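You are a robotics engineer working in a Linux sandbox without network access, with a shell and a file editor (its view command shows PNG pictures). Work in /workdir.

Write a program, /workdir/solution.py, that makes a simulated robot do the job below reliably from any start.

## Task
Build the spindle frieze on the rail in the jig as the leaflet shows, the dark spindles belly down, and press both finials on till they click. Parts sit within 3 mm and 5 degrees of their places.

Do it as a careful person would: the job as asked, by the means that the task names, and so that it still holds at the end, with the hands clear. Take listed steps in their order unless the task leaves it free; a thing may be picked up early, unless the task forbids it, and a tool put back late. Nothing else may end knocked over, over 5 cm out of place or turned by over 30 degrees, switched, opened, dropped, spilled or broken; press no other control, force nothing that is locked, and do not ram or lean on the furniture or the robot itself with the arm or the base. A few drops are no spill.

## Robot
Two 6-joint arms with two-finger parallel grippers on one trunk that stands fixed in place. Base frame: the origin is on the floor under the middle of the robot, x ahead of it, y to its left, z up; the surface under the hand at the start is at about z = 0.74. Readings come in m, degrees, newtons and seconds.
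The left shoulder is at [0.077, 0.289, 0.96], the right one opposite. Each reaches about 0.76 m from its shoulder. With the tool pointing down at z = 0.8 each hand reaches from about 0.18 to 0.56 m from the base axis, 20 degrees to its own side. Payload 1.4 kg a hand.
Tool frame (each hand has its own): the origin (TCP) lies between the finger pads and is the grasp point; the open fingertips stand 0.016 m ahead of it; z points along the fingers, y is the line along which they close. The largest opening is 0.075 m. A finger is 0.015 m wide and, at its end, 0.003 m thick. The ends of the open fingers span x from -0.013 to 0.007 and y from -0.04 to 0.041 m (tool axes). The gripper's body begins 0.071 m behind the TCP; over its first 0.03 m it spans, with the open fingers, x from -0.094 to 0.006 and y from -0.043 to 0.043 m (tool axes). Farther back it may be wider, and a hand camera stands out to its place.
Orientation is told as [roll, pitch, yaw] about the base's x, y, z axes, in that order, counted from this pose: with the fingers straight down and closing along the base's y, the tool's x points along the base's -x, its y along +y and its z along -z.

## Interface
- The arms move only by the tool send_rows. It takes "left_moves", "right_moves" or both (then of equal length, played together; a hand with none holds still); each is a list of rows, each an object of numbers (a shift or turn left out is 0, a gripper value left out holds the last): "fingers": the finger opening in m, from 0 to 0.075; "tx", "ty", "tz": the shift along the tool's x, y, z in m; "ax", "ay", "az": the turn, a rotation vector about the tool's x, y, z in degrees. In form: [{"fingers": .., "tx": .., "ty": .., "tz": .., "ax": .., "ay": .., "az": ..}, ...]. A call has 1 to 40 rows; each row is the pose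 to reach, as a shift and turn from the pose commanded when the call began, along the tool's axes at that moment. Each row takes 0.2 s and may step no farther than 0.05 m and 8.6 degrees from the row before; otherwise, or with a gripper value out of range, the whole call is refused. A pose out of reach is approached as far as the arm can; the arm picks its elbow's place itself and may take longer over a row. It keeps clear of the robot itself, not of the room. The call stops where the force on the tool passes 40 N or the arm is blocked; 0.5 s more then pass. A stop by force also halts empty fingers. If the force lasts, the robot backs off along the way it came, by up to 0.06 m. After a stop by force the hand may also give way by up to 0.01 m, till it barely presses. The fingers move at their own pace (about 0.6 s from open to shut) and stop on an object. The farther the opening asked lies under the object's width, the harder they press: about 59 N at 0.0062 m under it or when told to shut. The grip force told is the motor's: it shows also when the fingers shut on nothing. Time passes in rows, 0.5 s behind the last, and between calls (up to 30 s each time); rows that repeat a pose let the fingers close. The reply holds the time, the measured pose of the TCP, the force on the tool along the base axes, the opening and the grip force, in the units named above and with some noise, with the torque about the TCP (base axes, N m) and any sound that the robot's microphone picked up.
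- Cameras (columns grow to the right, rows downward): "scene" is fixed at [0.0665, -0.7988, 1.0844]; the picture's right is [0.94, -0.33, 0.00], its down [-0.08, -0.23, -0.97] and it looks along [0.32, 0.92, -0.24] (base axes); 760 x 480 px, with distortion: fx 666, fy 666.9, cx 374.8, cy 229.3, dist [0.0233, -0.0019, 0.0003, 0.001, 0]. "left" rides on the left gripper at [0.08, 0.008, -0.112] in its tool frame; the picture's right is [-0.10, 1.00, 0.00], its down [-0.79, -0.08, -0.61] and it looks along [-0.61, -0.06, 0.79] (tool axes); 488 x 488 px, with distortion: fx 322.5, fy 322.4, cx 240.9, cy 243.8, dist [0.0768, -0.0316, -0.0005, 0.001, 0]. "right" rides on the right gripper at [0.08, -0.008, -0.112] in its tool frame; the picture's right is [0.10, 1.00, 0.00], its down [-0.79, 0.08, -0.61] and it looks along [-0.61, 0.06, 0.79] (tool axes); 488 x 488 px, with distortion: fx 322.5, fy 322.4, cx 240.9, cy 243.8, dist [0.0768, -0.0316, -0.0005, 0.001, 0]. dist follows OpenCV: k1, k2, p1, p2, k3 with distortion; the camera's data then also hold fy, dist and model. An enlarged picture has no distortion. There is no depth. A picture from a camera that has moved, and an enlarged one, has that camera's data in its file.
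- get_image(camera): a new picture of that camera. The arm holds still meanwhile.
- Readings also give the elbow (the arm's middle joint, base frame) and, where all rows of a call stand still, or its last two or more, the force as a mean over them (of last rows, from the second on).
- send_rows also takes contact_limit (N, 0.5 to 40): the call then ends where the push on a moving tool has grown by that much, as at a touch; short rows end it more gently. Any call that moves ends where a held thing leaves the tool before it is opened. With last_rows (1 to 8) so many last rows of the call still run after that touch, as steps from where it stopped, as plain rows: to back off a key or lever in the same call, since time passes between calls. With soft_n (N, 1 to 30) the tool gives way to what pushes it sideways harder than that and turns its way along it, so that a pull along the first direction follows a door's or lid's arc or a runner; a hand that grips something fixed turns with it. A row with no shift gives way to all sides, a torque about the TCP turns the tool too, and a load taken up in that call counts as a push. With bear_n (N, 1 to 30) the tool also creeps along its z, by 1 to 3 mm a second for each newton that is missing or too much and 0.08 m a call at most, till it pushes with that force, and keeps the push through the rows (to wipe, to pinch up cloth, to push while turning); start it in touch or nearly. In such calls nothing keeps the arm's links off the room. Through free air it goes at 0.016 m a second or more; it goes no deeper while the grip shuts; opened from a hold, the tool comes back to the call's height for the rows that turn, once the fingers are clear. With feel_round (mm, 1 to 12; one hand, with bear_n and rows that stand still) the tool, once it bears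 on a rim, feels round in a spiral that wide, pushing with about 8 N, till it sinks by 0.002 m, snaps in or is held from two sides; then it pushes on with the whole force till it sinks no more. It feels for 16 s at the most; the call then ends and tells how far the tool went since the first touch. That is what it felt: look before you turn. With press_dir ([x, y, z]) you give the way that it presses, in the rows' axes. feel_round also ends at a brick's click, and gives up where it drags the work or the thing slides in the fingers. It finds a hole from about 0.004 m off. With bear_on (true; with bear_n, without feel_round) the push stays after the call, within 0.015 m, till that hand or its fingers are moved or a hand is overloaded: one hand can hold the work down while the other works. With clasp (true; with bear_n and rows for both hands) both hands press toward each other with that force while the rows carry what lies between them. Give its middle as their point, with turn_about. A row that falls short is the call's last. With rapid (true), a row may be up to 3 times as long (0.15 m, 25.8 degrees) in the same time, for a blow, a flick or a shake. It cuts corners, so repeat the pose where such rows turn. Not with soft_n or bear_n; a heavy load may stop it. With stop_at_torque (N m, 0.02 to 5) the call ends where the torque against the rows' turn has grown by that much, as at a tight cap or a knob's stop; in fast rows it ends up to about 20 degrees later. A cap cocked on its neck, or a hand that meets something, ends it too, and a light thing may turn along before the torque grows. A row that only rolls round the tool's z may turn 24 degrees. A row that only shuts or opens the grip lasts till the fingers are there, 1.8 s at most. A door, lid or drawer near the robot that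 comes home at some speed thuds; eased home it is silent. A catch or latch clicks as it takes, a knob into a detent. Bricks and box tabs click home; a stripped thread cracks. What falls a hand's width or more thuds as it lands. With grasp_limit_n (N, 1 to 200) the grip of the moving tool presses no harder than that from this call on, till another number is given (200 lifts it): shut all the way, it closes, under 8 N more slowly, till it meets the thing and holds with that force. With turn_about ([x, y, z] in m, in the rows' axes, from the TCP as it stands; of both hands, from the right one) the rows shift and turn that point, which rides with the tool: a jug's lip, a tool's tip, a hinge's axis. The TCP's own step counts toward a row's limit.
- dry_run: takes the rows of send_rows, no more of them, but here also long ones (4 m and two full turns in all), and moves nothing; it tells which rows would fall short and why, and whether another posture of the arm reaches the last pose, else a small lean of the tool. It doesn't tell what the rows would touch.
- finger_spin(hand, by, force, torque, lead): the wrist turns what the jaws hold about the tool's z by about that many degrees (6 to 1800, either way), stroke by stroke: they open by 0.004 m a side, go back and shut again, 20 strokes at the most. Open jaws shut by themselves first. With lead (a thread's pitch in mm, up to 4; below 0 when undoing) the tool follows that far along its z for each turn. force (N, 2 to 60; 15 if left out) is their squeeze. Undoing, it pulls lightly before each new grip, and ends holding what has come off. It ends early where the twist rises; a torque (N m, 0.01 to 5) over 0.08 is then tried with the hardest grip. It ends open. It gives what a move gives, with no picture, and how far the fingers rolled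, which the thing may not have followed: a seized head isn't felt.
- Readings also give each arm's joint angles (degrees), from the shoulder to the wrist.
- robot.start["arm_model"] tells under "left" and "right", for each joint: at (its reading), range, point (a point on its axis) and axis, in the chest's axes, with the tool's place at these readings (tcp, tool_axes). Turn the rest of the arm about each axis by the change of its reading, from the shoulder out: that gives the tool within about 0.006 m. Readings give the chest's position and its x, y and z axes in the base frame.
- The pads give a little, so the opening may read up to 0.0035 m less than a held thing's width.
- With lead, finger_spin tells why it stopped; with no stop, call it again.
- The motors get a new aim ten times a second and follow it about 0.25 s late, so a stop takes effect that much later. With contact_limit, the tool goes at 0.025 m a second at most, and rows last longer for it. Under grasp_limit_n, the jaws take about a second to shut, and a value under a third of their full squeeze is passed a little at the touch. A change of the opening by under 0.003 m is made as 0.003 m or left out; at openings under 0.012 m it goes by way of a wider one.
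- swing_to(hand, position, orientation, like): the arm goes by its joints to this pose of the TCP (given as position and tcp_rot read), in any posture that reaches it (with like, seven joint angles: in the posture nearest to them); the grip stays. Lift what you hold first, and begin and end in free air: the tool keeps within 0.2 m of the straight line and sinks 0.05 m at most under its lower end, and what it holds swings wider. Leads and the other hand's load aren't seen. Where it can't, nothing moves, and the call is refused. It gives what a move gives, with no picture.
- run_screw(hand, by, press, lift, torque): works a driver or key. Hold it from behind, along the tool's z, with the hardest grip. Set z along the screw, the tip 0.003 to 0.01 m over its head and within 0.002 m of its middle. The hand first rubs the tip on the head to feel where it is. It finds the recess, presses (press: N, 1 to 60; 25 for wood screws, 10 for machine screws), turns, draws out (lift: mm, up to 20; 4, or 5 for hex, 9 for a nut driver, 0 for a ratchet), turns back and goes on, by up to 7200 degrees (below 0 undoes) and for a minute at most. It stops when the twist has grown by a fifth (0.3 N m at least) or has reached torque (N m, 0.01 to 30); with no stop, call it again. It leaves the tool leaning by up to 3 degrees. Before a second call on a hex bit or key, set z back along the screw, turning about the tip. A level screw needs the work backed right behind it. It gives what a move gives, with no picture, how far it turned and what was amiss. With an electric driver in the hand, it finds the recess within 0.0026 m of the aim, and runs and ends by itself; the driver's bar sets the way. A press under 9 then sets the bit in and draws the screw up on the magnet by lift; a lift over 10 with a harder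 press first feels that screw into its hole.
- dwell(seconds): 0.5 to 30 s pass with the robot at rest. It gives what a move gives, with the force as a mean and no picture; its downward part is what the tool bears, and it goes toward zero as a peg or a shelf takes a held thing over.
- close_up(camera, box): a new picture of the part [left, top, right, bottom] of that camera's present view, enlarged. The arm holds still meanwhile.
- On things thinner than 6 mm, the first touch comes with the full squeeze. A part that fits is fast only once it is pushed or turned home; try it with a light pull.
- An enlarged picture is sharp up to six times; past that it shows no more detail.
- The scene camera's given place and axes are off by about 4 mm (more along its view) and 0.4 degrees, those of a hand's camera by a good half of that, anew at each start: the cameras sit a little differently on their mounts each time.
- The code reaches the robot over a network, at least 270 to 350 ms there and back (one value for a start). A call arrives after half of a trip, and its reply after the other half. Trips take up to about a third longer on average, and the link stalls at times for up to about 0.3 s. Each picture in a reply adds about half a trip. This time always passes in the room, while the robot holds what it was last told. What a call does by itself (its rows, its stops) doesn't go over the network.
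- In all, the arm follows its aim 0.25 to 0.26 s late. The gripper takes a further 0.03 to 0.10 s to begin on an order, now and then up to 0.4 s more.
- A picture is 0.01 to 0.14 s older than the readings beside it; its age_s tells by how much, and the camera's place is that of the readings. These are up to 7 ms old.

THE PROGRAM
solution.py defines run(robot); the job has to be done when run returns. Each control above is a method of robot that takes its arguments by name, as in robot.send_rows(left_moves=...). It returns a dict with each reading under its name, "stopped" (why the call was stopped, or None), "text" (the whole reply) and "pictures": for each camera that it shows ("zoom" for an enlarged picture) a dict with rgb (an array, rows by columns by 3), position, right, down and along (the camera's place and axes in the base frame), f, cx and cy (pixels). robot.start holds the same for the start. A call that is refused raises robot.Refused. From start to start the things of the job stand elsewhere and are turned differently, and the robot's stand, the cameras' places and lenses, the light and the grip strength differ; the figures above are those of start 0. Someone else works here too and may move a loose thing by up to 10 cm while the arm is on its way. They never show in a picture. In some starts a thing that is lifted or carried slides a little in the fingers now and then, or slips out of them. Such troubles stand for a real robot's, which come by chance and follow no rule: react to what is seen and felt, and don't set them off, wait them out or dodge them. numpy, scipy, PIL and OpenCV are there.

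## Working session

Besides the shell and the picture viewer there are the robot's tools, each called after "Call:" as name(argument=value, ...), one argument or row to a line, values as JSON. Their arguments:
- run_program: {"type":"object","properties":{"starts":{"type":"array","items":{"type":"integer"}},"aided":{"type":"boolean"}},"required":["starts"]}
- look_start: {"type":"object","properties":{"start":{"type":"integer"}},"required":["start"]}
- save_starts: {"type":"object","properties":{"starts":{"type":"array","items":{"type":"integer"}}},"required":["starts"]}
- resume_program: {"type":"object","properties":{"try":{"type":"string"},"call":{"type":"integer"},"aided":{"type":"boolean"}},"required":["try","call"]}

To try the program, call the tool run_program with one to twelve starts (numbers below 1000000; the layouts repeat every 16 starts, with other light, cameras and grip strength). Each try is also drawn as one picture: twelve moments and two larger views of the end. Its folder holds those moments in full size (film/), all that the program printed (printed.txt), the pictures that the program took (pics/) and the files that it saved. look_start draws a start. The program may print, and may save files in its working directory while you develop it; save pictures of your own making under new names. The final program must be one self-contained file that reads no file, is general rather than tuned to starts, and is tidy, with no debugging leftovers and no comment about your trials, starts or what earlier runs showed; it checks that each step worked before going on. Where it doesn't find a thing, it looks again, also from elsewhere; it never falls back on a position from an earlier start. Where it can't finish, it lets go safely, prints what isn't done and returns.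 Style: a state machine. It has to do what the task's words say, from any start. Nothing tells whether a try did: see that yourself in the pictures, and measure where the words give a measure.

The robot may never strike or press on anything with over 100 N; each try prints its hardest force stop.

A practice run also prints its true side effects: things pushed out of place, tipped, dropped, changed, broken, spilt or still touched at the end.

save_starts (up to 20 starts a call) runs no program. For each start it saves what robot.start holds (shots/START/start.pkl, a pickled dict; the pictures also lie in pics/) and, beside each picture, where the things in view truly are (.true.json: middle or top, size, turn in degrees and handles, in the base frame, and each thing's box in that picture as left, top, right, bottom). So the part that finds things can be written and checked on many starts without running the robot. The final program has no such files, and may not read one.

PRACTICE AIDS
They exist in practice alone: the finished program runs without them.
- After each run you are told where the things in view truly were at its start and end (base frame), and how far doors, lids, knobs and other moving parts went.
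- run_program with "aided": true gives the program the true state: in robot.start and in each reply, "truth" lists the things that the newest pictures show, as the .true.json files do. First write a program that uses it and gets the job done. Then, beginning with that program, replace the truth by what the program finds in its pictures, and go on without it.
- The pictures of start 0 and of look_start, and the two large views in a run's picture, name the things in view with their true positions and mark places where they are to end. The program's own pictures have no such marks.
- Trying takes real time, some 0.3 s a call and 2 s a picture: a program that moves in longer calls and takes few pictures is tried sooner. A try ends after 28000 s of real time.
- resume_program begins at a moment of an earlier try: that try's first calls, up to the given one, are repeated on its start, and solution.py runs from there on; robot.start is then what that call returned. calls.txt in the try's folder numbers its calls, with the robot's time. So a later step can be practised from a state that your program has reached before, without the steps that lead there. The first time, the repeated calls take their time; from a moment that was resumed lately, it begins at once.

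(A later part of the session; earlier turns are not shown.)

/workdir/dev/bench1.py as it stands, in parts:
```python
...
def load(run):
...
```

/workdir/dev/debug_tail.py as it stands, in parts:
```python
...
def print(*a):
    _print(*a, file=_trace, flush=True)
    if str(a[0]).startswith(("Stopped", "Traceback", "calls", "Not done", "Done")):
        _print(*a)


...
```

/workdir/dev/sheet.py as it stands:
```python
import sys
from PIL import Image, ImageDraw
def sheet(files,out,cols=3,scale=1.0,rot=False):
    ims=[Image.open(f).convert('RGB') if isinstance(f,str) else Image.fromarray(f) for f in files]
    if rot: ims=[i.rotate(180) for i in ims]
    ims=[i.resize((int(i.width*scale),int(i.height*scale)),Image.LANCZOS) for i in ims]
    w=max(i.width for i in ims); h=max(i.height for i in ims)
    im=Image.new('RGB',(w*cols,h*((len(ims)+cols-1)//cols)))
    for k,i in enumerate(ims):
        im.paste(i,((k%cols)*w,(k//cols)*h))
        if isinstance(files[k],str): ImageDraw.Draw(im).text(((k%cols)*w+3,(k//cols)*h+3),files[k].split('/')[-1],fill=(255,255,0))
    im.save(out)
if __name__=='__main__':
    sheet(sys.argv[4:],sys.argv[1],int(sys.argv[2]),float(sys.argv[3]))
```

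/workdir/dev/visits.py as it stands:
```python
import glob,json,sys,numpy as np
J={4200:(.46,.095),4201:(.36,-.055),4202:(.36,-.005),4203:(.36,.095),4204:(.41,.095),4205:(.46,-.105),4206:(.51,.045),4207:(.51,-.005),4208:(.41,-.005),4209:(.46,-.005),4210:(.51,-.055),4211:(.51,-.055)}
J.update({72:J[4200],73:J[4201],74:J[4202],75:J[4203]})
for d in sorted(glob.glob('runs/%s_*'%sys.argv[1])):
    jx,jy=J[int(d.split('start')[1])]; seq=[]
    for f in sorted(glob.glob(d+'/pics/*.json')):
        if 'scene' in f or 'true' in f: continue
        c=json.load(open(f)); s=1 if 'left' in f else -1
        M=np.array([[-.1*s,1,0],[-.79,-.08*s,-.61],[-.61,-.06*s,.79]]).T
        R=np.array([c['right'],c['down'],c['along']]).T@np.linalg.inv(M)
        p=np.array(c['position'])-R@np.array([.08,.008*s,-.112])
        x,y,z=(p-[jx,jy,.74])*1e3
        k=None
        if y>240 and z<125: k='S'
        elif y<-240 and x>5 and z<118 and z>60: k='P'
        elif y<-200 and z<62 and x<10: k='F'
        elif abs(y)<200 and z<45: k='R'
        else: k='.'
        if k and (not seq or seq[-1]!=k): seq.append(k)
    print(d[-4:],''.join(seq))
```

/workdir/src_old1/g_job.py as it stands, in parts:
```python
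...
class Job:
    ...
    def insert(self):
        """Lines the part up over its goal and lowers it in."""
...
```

View /workdir/pics/a.png

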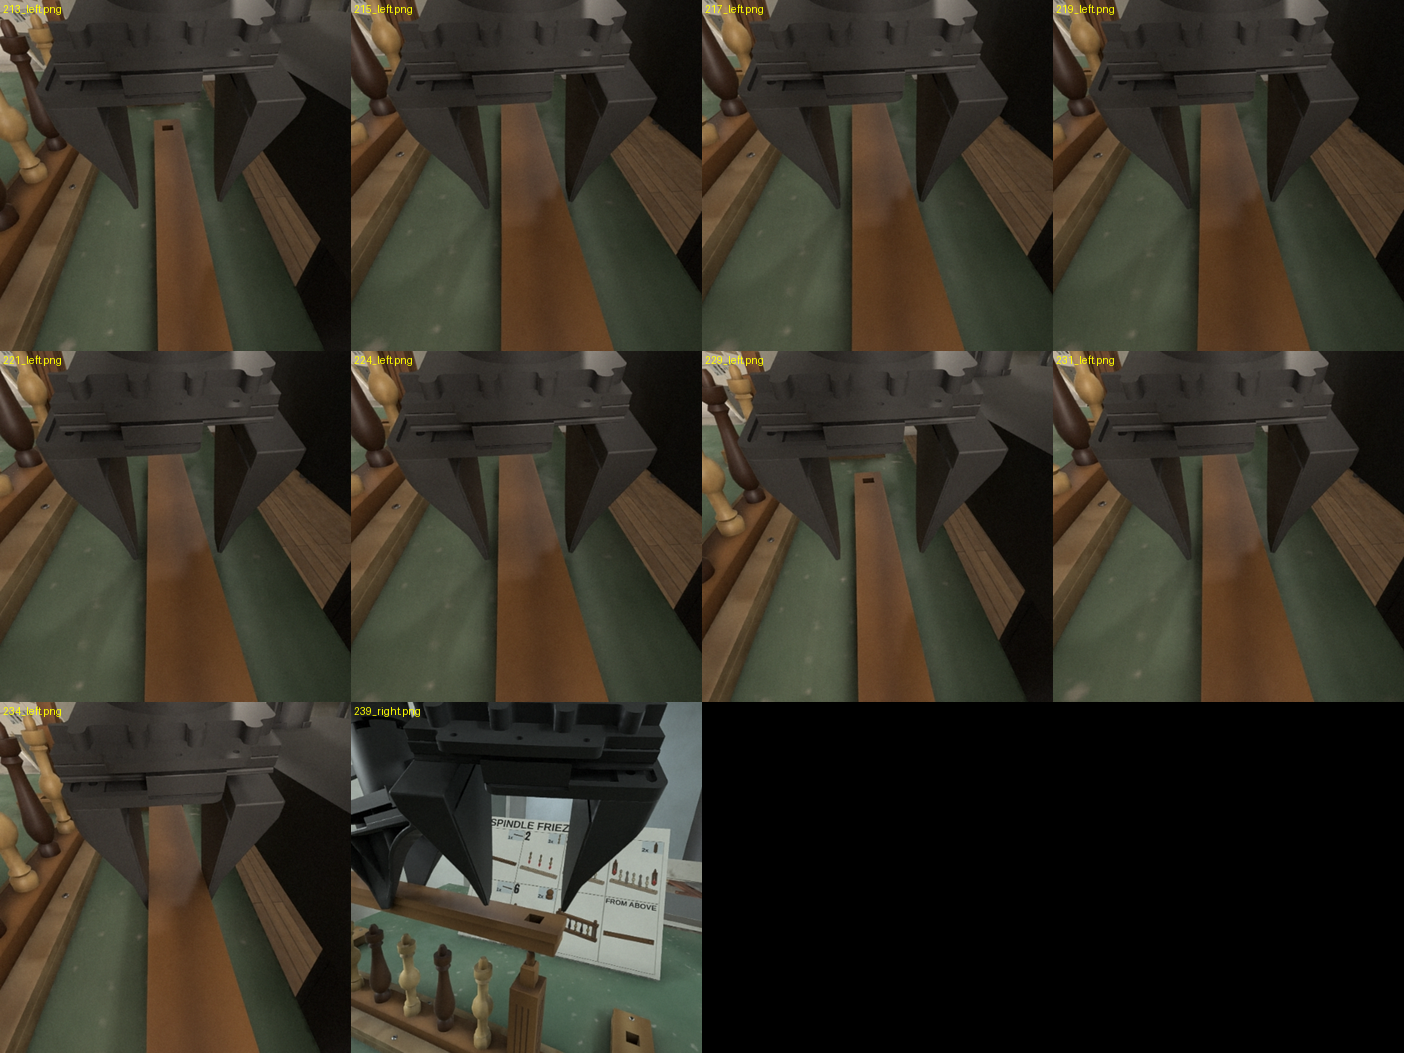

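Call:
run_program(
  starts=[4212,4213,4214,4215],
)

```text
start 4212: the program ran to its end; ended at 598 s after 345 calls; force stops 0; side effects: none; picture: runs/044_start4212/film.png
truly, at the start (base frame, m): top rail middle [0.382, -0.065, 0.751], turned 72.0 degrees; ball spindle middle [0.445, 0.265, 0.81], turned -90.0 degrees; vase spindle middle [0.39, 0.265, 0.81], turned -90.0 degrees; ball spindle middle [0.5, 0.265, 0.81], turned -90.0 degrees; vase spindle middle [0.555, 0.265, 0.81], turned -90.0 degrees; ball spindle middle [0.61, 0.265, 0.81], turned -90.0 degrees; end post middle [0.535, -0.275, 0.82], turned -90.0 degrees; end post middle [0.6, -0.275, 0.82], turned -90.0 degrees; acorn finial middle [0.417, -0.281, 0.778], turned -90.0 degrees; acorn finial middle [0.483, -0.273, 0.778], turned -88.0 degrees; brass lever middle [0.388, -0.515, 0.755], turned -90.0 degrees; lift crank wheel middle [0.38, 0.71, 1.017], turned to -0.0 degrees (shut 0.0, open 2880.0); steel lever middle [0.445, -0.515, 0.755], turned -90.0 degrees; copper lever middle [0.501, -0.515, 0.755], turned -90.0 degrees; cross screwdriver middle [0.38, -0.735, 0.755], turned 90.0 degrees; dead bolt middle [0.575, -0.494, 0.748], turned -90.0 degrees
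truly, at the end (base frame, m): top rail middle [0.51, -0.005, 0.885], turned 90.0 degrees; ball spindle middle [0.509, -0.109, 0.824], turned -135.0 degrees; vase spindle middle [0.51, -0.057, 0.824], turned -149.0 degrees; ball spindle middle [0.51, -0.005, 0.824], turned -120.0 degrees; vase spindle middle [0.51, 0.047, 0.824], turned -135.0 degrees; ball spindle middle [0.511, 0.099, 0.824], turned -120.0 degrees; end post middle [0.511, 0.151, 0.834], turned -90.0 degrees; end post middle [0.51, -0.161, 0.834], turned 0.0 degrees; acorn finial middle [0.511, 0.151, 0.915], turned -72.0 degrees; acorn finial middle [0.51, -0.161, 0.915], turned -73.0 degrees; brass lever middle [0.388, -0.515, 0.755], turned -90.0 degrees; steel lever middle [0.445, -0.515, 0.755], turned -90.0 degrees; lift crank wheel middle [0.38, 0.71, 1.017], turned to -0.0 degrees (shut 0.0, open 2880.0); copper lever middle [0.501, -0.515, 0.755], turned -90.0 degrees; dead bolt middle [0.575, -0.494, 0.748], turned -90.0 degrees
truly, parts that move: lift crank wheel turns from 0 (shut) to 2880 (open) degrees: -0 at the start, -0 to -0 on the way, -0 at the end
Done: the frieze is built.

start 4213: the program ran to its end; ended at 618 s after 370 calls; force stops 0; side effects: none; picture: runs/044_start4213/film.png
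truly, at the start (base frame, m): top rail middle [0.286, -0.112, 0.751], turned -91.0 degrees; ball spindle middle [0.395, 0.315, 0.81], turned -90.0 degrees; vase spindle middle [0.34, 0.315, 0.81], turned -90.0 degrees; ball spindle middle [0.45, 0.315, 0.81], turned -90.0 degrees; vase spindle middle [0.505, 0.315, 0.81], turned -90.0 degrees; ball spindle middle [0.56, 0.315, 0.81], turned -90.0 degrees; end post middle [0.485, -0.225, 0.82], turned -90.0 degrees; end post middle [0.55, -0.225, 0.82], turned -90.0 degrees; acorn finial middle [0.341, -0.224, 0.778], turned -106.0 degrees; acorn finial middle [0.44, -0.218, 0.778], turned -82.0 degrees; brass lever middle [0.338, -0.465, 0.755], turned -90.0 degrees; steel lever middle [0.395, -0.465, 0.755], turned -90.0 degrees; copper lever middle [0.451, -0.465, 0.755], turned -90.0 degrees; bottom rail middle [0.46, 0.045, 0.763], turned -90.0 degrees; cross screwdriver middle [0.33, -0.685, 0.755], turned 90.0 degrees; dead bolt middle [0.525, -0.444, 0.748], turned -90.0 degrees
truly, at the end (base frame, m): top rail middle [0.46, 0.045, 0.885], turned -90.0 degrees; ball spindle middle [0.459, -0.06, 0.824], turned -135.0 degrees; vase spindle middle [0.459, -0.007, 0.824], turned -135.0 degrees; ball spindle middle [0.46, 0.045, 0.824], turned -120.0 degrees; vase spindle middle [0.46, 0.096, 0.824], turned -135.0 degrees; ball spindle middle [0.46, 0.149, 0.824], turned -120.0 degrees; end post middle [0.46, 0.201, 0.834], turned 0.0 degrees; end post middle [0.459, -0.111, 0.834], turned 1.0 degrees; acorn finial middle [0.46, 0.201, 0.915], turned -62.0 degrees; acorn finial middle [0.459, -0.111, 0.915], turned -78.0 degrees; brass lever middle [0.338, -0.465, 0.755], turned -90.0 degrees; steel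 lever middle [0.395, -0.465, 0.755], turned -90.0 degrees; copper lever middle [0.451, -0.465, 0.755], turned -90.0 degrees; dead bolt middle [0.525, -0.444, 0.748], turned -90.0 degrees; lift crank wheel middle [0.33, 0.76, 1.017], turned to -0.0 degrees (shut 0.0, open 2880.0); latch bolt middle [0.585, -0.45, 0.747], turned -90.0 degrees
truly, parts that move: lift crank wheel turns from 0 (shut) to 2880 (open) degrees: -0 at the start, -0 to -0 on the way, -0 at the end
Done: the frieze is built.

start 4214: the program ran to its end; ended at 593 s after 319 calls; force stops 0; side effects: none; picture: runs/044_start4214/film.png
truly, at the start (base frame, m): top rail middle [0.403, 0.144, 0.751], turned 103.0 degrees; ball spindle middle [0.445, 0.365, 0.81], turned -90.0 degrees; vase spindle middle [0.39, 0.365, 0.81], turned -90.0 degrees; ball spindle middle [0.5, 0.365, 0.81], turned -90.0 degrees; vase spindle middle [0.555, 0.365, 0.81], turned -90.0 degrees; ball spindle middle [0.61, 0.365, 0.81], turned -90.0 degrees; end post middle [0.535, -0.175, 0.82], turned -90.0 degrees; end post middle [0.6, -0.175, 0.82], turned -90.0 degrees; acorn finial middle [0.417, -0.169, 0.778], turned -91.0 degrees; acorn finial middle [0.486, -0.166, 0.778], turned -90.0 degrees; brass lever middle [0.388, -0.415, 0.755], turned -90.0 degrees; steel lever middle [0.445, -0.415, 0.755], turned -90.0 degrees; copper lever middle [0.501, -0.415, 0.755], turned -90.0 degrees; cross screwdriver middle [0.38, -0.635, 0.755], turned 90.0 degrees; lift crank wheel middle [0.38, 0.81, 1.017], turned to -0.0 degrees (shut 0.0, open 2880.0); dead bolt middle [0.575, -0.394, 0.748], turned -90.0 degrees
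truly, at the end (base frame, m): top rail middle [0.51, 0.095, 0.885], turned 90.0 degrees; ball spindle middle [0.51, -0.009, 0.824], turned -135.0 degrees; vase spindle middle [0.51, 0.043, 0.824], turned -150.0 degrees; ball spindle middle [0.51, 0.095, 0.824], turned -135.0 degrees; vase spindle middle [0.51, 0.147, 0.824], turned -105.0 degrees; ball spindle middle [0.511, 0.199, 0.824], turned -105.0 degrees; end post middle [0.511, 0.251, 0.835], turned 0.0 degrees; end post middle [0.51, -0.061, 0.834], turned 0.0 degrees; acorn finial middle [0.51, -0.062, 0.915], turned -79.0 degrees; acorn finial middle [0.511, 0.251, 0.915], turned -46.0 degrees; brass lever middle [0.388, -0.415, 0.755], turned -90.0 degrees; steel lever middle [0.445, -0.415, 0.755], turned -90.0 degrees; copper lever middle [0.501, -0.415, 0.755], turned -90.0 degrees; dead bolt middle [0.575, -0.394, 0.748], turned -90.0 degrees; cross screwdriver middle [0.38, -0.635, 0.755], turned 90.0 degrees; bottom rail middle [0.51, 0.095, 0.763], turned -90.0 degrees
truly, parts that move: lift crank wheel turns from 0 (shut) to 2880 (open) degrees: -0 at the start, -0 to -0 on the way, -0 at the end
Done: the frieze is built.

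start 4215: the program ran to its end; ended at 574 s after 305 calls; force stops 0; side effects: none; picture: runs/044_start4215/film.png
truly, at the start (base frame, m): top rail middle [0.295, 0.025, 0.751], turned 80.0 degrees; ball spindle middle [0.345, 0.315, 0.81], turned -90.0 degrees; vase spindle middle [0.29, 0.315, 0.81], turned -90.0 degrees; ball spindle middle [0.4, 0.315, 0.81], turned -90.0 degrees; vase spindle middle [0.455, 0.315, 0.81], turned -90.0 degrees; ball spindle middle [0.51, 0.315, 0.81], turned -90.0 degrees; end post middle [0.435, -0.225, 0.82], turned -90.0 degrees; end post middle [0.5, -0.225, 0.82], turned -90.0 degrees; acorn finial middle [0.314, -0.236, 0.778], turned -89.0 degrees; acorn finial middle [0.372, -0.219, 0.778], turned -89.0 degrees; bottom rail middle [0.41, 0.045, 0.763], turned -90.0 degrees; leaflet middle [0.686, -0.048, 0.873], turned -94.0 degrees
truly, at the end (base frame, m): top rail middle [0.41, 0.045, 0.885], turned 90.0 degrees; ball spindle middle [0.41, -0.059, 0.824], turned -135.0 degrees; vase spindle middle [0.41, -0.007, 0.824], turned -135.0 degrees; ball spindle middle [0.41, 0.045, 0.824], turned -120.0 degrees; vase spindle middle [0.41, 0.097, 0.824], turned -120.0 degrees; ball spindle middle [0.41, 0.149, 0.824], turned -120.0 degrees; end post middle [0.41, 0.201, 0.834], turned 0.0 degrees; end post middle [0.41, -0.111, 0.834], turned 0.0 degrees; acorn finial middle [0.41, 0.201, 0.915], turned -41.0 degrees; acorn finial middle [0.41, -0.111, 0.915], turned -83.0 degrees; brass lever middle [0.288, -0.465, 0.755], turned -90.0 degrees; steel lever middle [0.345, -0.465, 0.755], turned -90.0 degrees; copper lever middle [0.401, -0.465, 0.755], turned -90.0 degrees; dead bolt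 middle [0.475, -0.444, 0.748], turned -90.0 degrees; latch bolt middle [0.535, -0.45, 0.747], turned -90.0 degrees; lift crank wheel middle [0.28, 0.76, 1.017], turned to -0.0 degrees (shut 0.0, open 2880.0)
truly, parts that move: lift crank wheel turns from 0 (shut) to 2880 (open) degrees: -0 at the start, -0 to -0 on the way, -0 at the end
Done: the frieze is built.
```

```bash
cd /workdir; sed -i "s/^J.update({/J.update({4212:(.51,-.005),4213:(.46,.045),4214:(.51,.095),4215:(.41,.045),/" dev/visits.py; python3 dev/visits.py 044; md5sum solution.py runs/044_start4215/solution.py; python3 - <<'P'
import glob,sys
sys.path.insert(0,'dev')
from sheet import sheet
fs=[]
for d in sorted(glob.glob('runs/044_*'))+['runs/042_start4205']:
    p=sorted(glob.glob(d+'/pics/*.png'))
    fs+= [p[-1]] if '044' in d else p[-3:-1]
sheet(fs,'pics/a.png',3,0.9,True)
P
```

```text
4212 .S.S.S.S.S.P.P.P.R.F.F.
4213 .S.S.S.S.S.P.P.R.F.
4214 .S.S.S.S.S.P.P.R.F.F.
4215 .S.S.S.S.S.P.P.R.F.F.
f14c66fef3e4b7b8300422e993fe9283  solution.py
f14c66fef3e4b7b8300422e993fe9283  runs/044_start4215/solution.py
```

View /workdir/pics/a.png

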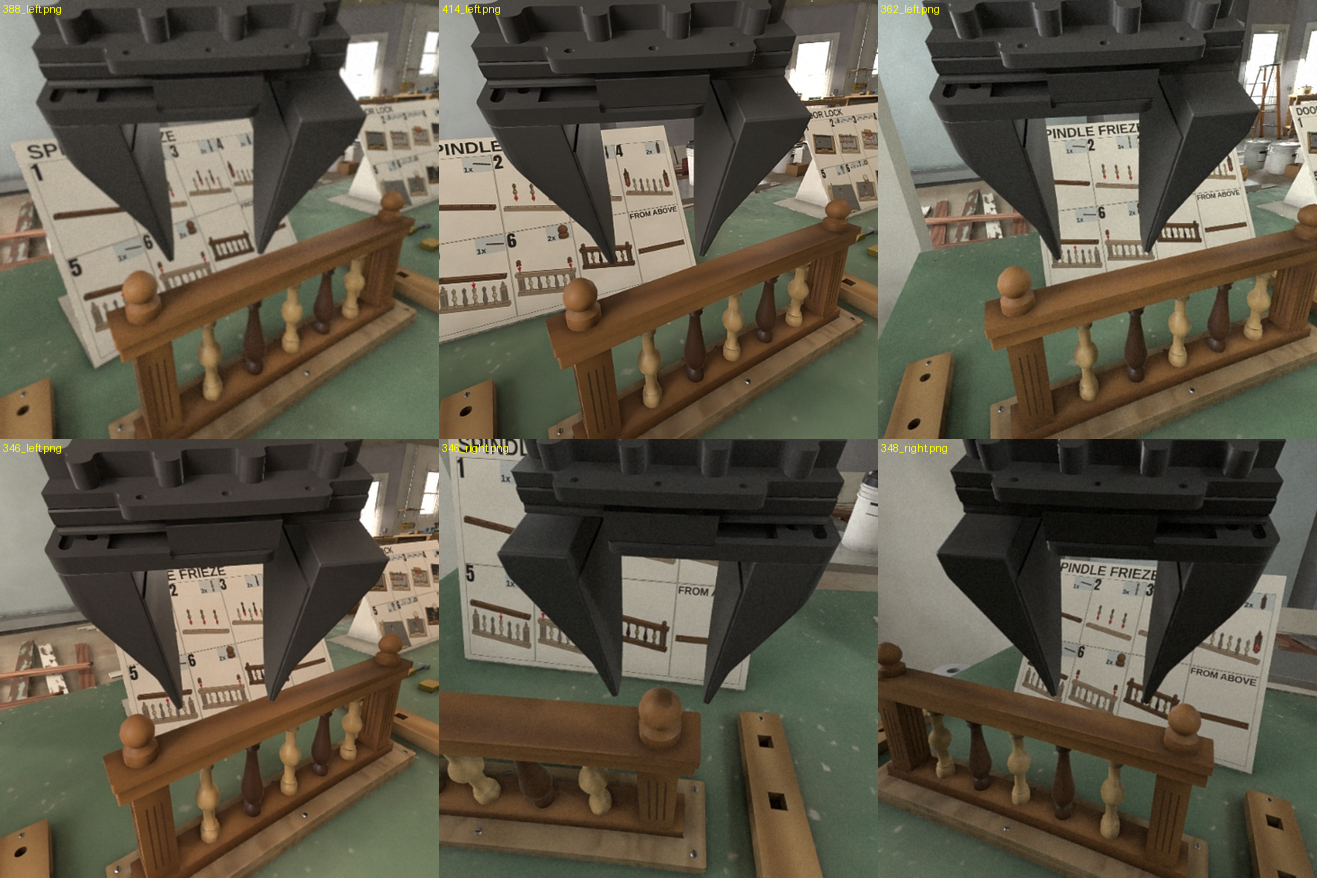

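```bash
cd /workdir; python3 - <<'P'
import glob,json,numpy as np
for d,(jx,jy),lo in (('runs/044_start4212',(.51,-.005),150),('runs/044_start4213',(.46,.045),215)):
    out=[]
    for f in sorted(glob.glob(d+'/pics/*.json')):
        if 'scene' in f: continue
        n=int(f.split('/')[-1][:3])
        c=json.load(open(f)); s=1 if 'left' in f else -1
        M=np.array([[-.1*s,1,0],[-.79,-.08*s,-.61],[-.61,-.06*s,.79]]).T
        R=np.array([c['right'],c['down'],c['along']]).T@np.linalg.inv(M)
        p=(np.array(c['position'])-R@np.array([.08,.008*s,-.112])-[jx,jy,.74])*1e3
        if n>=lo and (n<250 or '4213' in d): out.append('%d%s(%d,%d,%d)'%(n,'L' if s>0 else 'R',*p))
    print(d,' '.join(out),'\n')
P
```

```text
runs/044_start4212 150L(1,51,148) 153L(0,50,141) 155L(0,50,141) 157L(0,50,141) 159L(0,50,132) 161L(0,50,127) 165L(-10,63,168) 168R(-16,-269,134) 171R(20,-268,108) 173R(20,-270,107) 176R(18,-269,129) 180R(-6,160,151) 182R(-6,159,140) 184R(-6,159,138) 186R(-5,159,138) 188R(-5,159,138) 190R(-5,159,138) 193R(-6,159,137) 195R(-6,161,130) 197R(-5,161,122) 200R(-43,159,142) 203R(74,-269,149) 205R(88,-269,105) 207R(90,-269,106) 210R(89,-269,129) 213R(89,-269,148) 215R(88,-268,139) 218R(87,-268,139) 220R(88,-269,142) 222R(88,-270,131) 224R(88,-270,123) 227R(72,-270,165) 229R(73,-270,149) 232R(89,-272,107) 234R(89,-270,107) 236R(88,-269,104) 238R(89,-269,106) 241R(89,-268,130) 243R(-1,-155,142) 246R(0,-154,137) 248R(0,-155,136) 

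runs/044_start4213 215L(-12,-172,137) 217L(-11,-173,135) 220L(-11,-174,158) 223L(0,152,148) 225L(-5,157,139) 227L(-3,157,140) 229L(-3,157,140) 231L(-3,157,132) 233L(-2,158,123) 237L(-1,181,160) 240R(79,-263,154) 242R(90,-261,111) 244R(90,-262,111) 246R(90,-265,110) 250R(90,-268,134) 252R(0,-152,148) 254R(-2,-150,139) 256R(-1,-149,139) 258R(-2,-149,138) 260R(-2,-148,140) 263R(-1,-147,132) 265R(-1,-147,123) 268R(-2,-161,164) 270R(-78,-128,261) 274L(-84,120,269) 276L(-190,-167,80) 278L(-192,-179,35) 280L(-192,-179,35) 282L(-193,-180,34) 285L(-194,-180,76) 290R(-51,-170,264) 291R(-51,-170,264) 293R(-51,-170,264) 295R(-51,-170,264) 297R(-51,-170,264) 299R(-51,-170,264) 300R(-51,-170,264) 302R(-50,-170,264) 304R(-50,-170,264) 307R(-50,-170,264) 309R(-50,-170,264) 311R(-50,-170,264) 316L(-31,158,246) 320R(-31,-162,240) 323L(-150,-272,108) 325L(-141,-294,67) 327L(-141,-293,66) 329L(-141,-293,66) 331L(-142,-292,65) 334L(-143,-292,87) 337L(-2,150,219) 339L(-4,150,209) 341L(-4,149,208) 343L(-3,147,199) 345L(-1,148,194) 348L(-24,154,230) 350L(-8,149,229) 352L(-2,147,185) 354L(-1,148,184) 364L(-6,148,222) 367R(-32,-261,90) 369R(-11,-256,157) 371R(-75,-268,89) 374R(-64,-263,46) 377R(-61,-262,70) 380R(-1,-145,211) 382R(-1,-146,201) 384R(0,-147,200) 386R(0,-148,192) 388R(0,-147,186) 391R(-13,-155,229) 393R(-7,-152,228) 396R(-2,-147,183) 398R(-1,-147,183) 408R(-8,-152,223) 410R(-76,-126,260) 414L(-84,120,270) 
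```

```bash
cd /workdir; python3 - <<'P'
import sys
sys.path.insert(0,'dev')
from sheet import sheet
d='runs/044_start4212/pics/%d_right.png'
sheet([d%n for n in (173,176,207,210,213,224,238,241)],'pics/a.png',4,0.72,True)
P
```

```text
(no output)
```

View /workdir/pics/a.png

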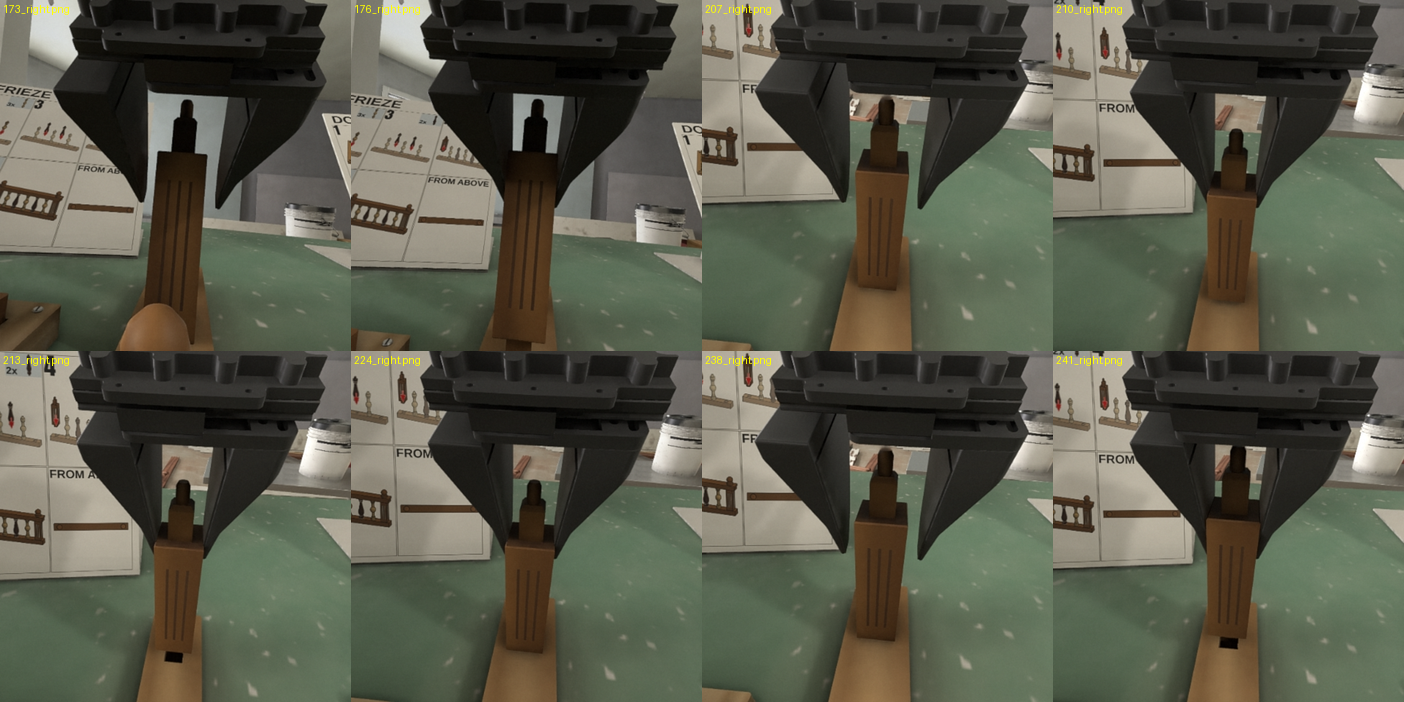

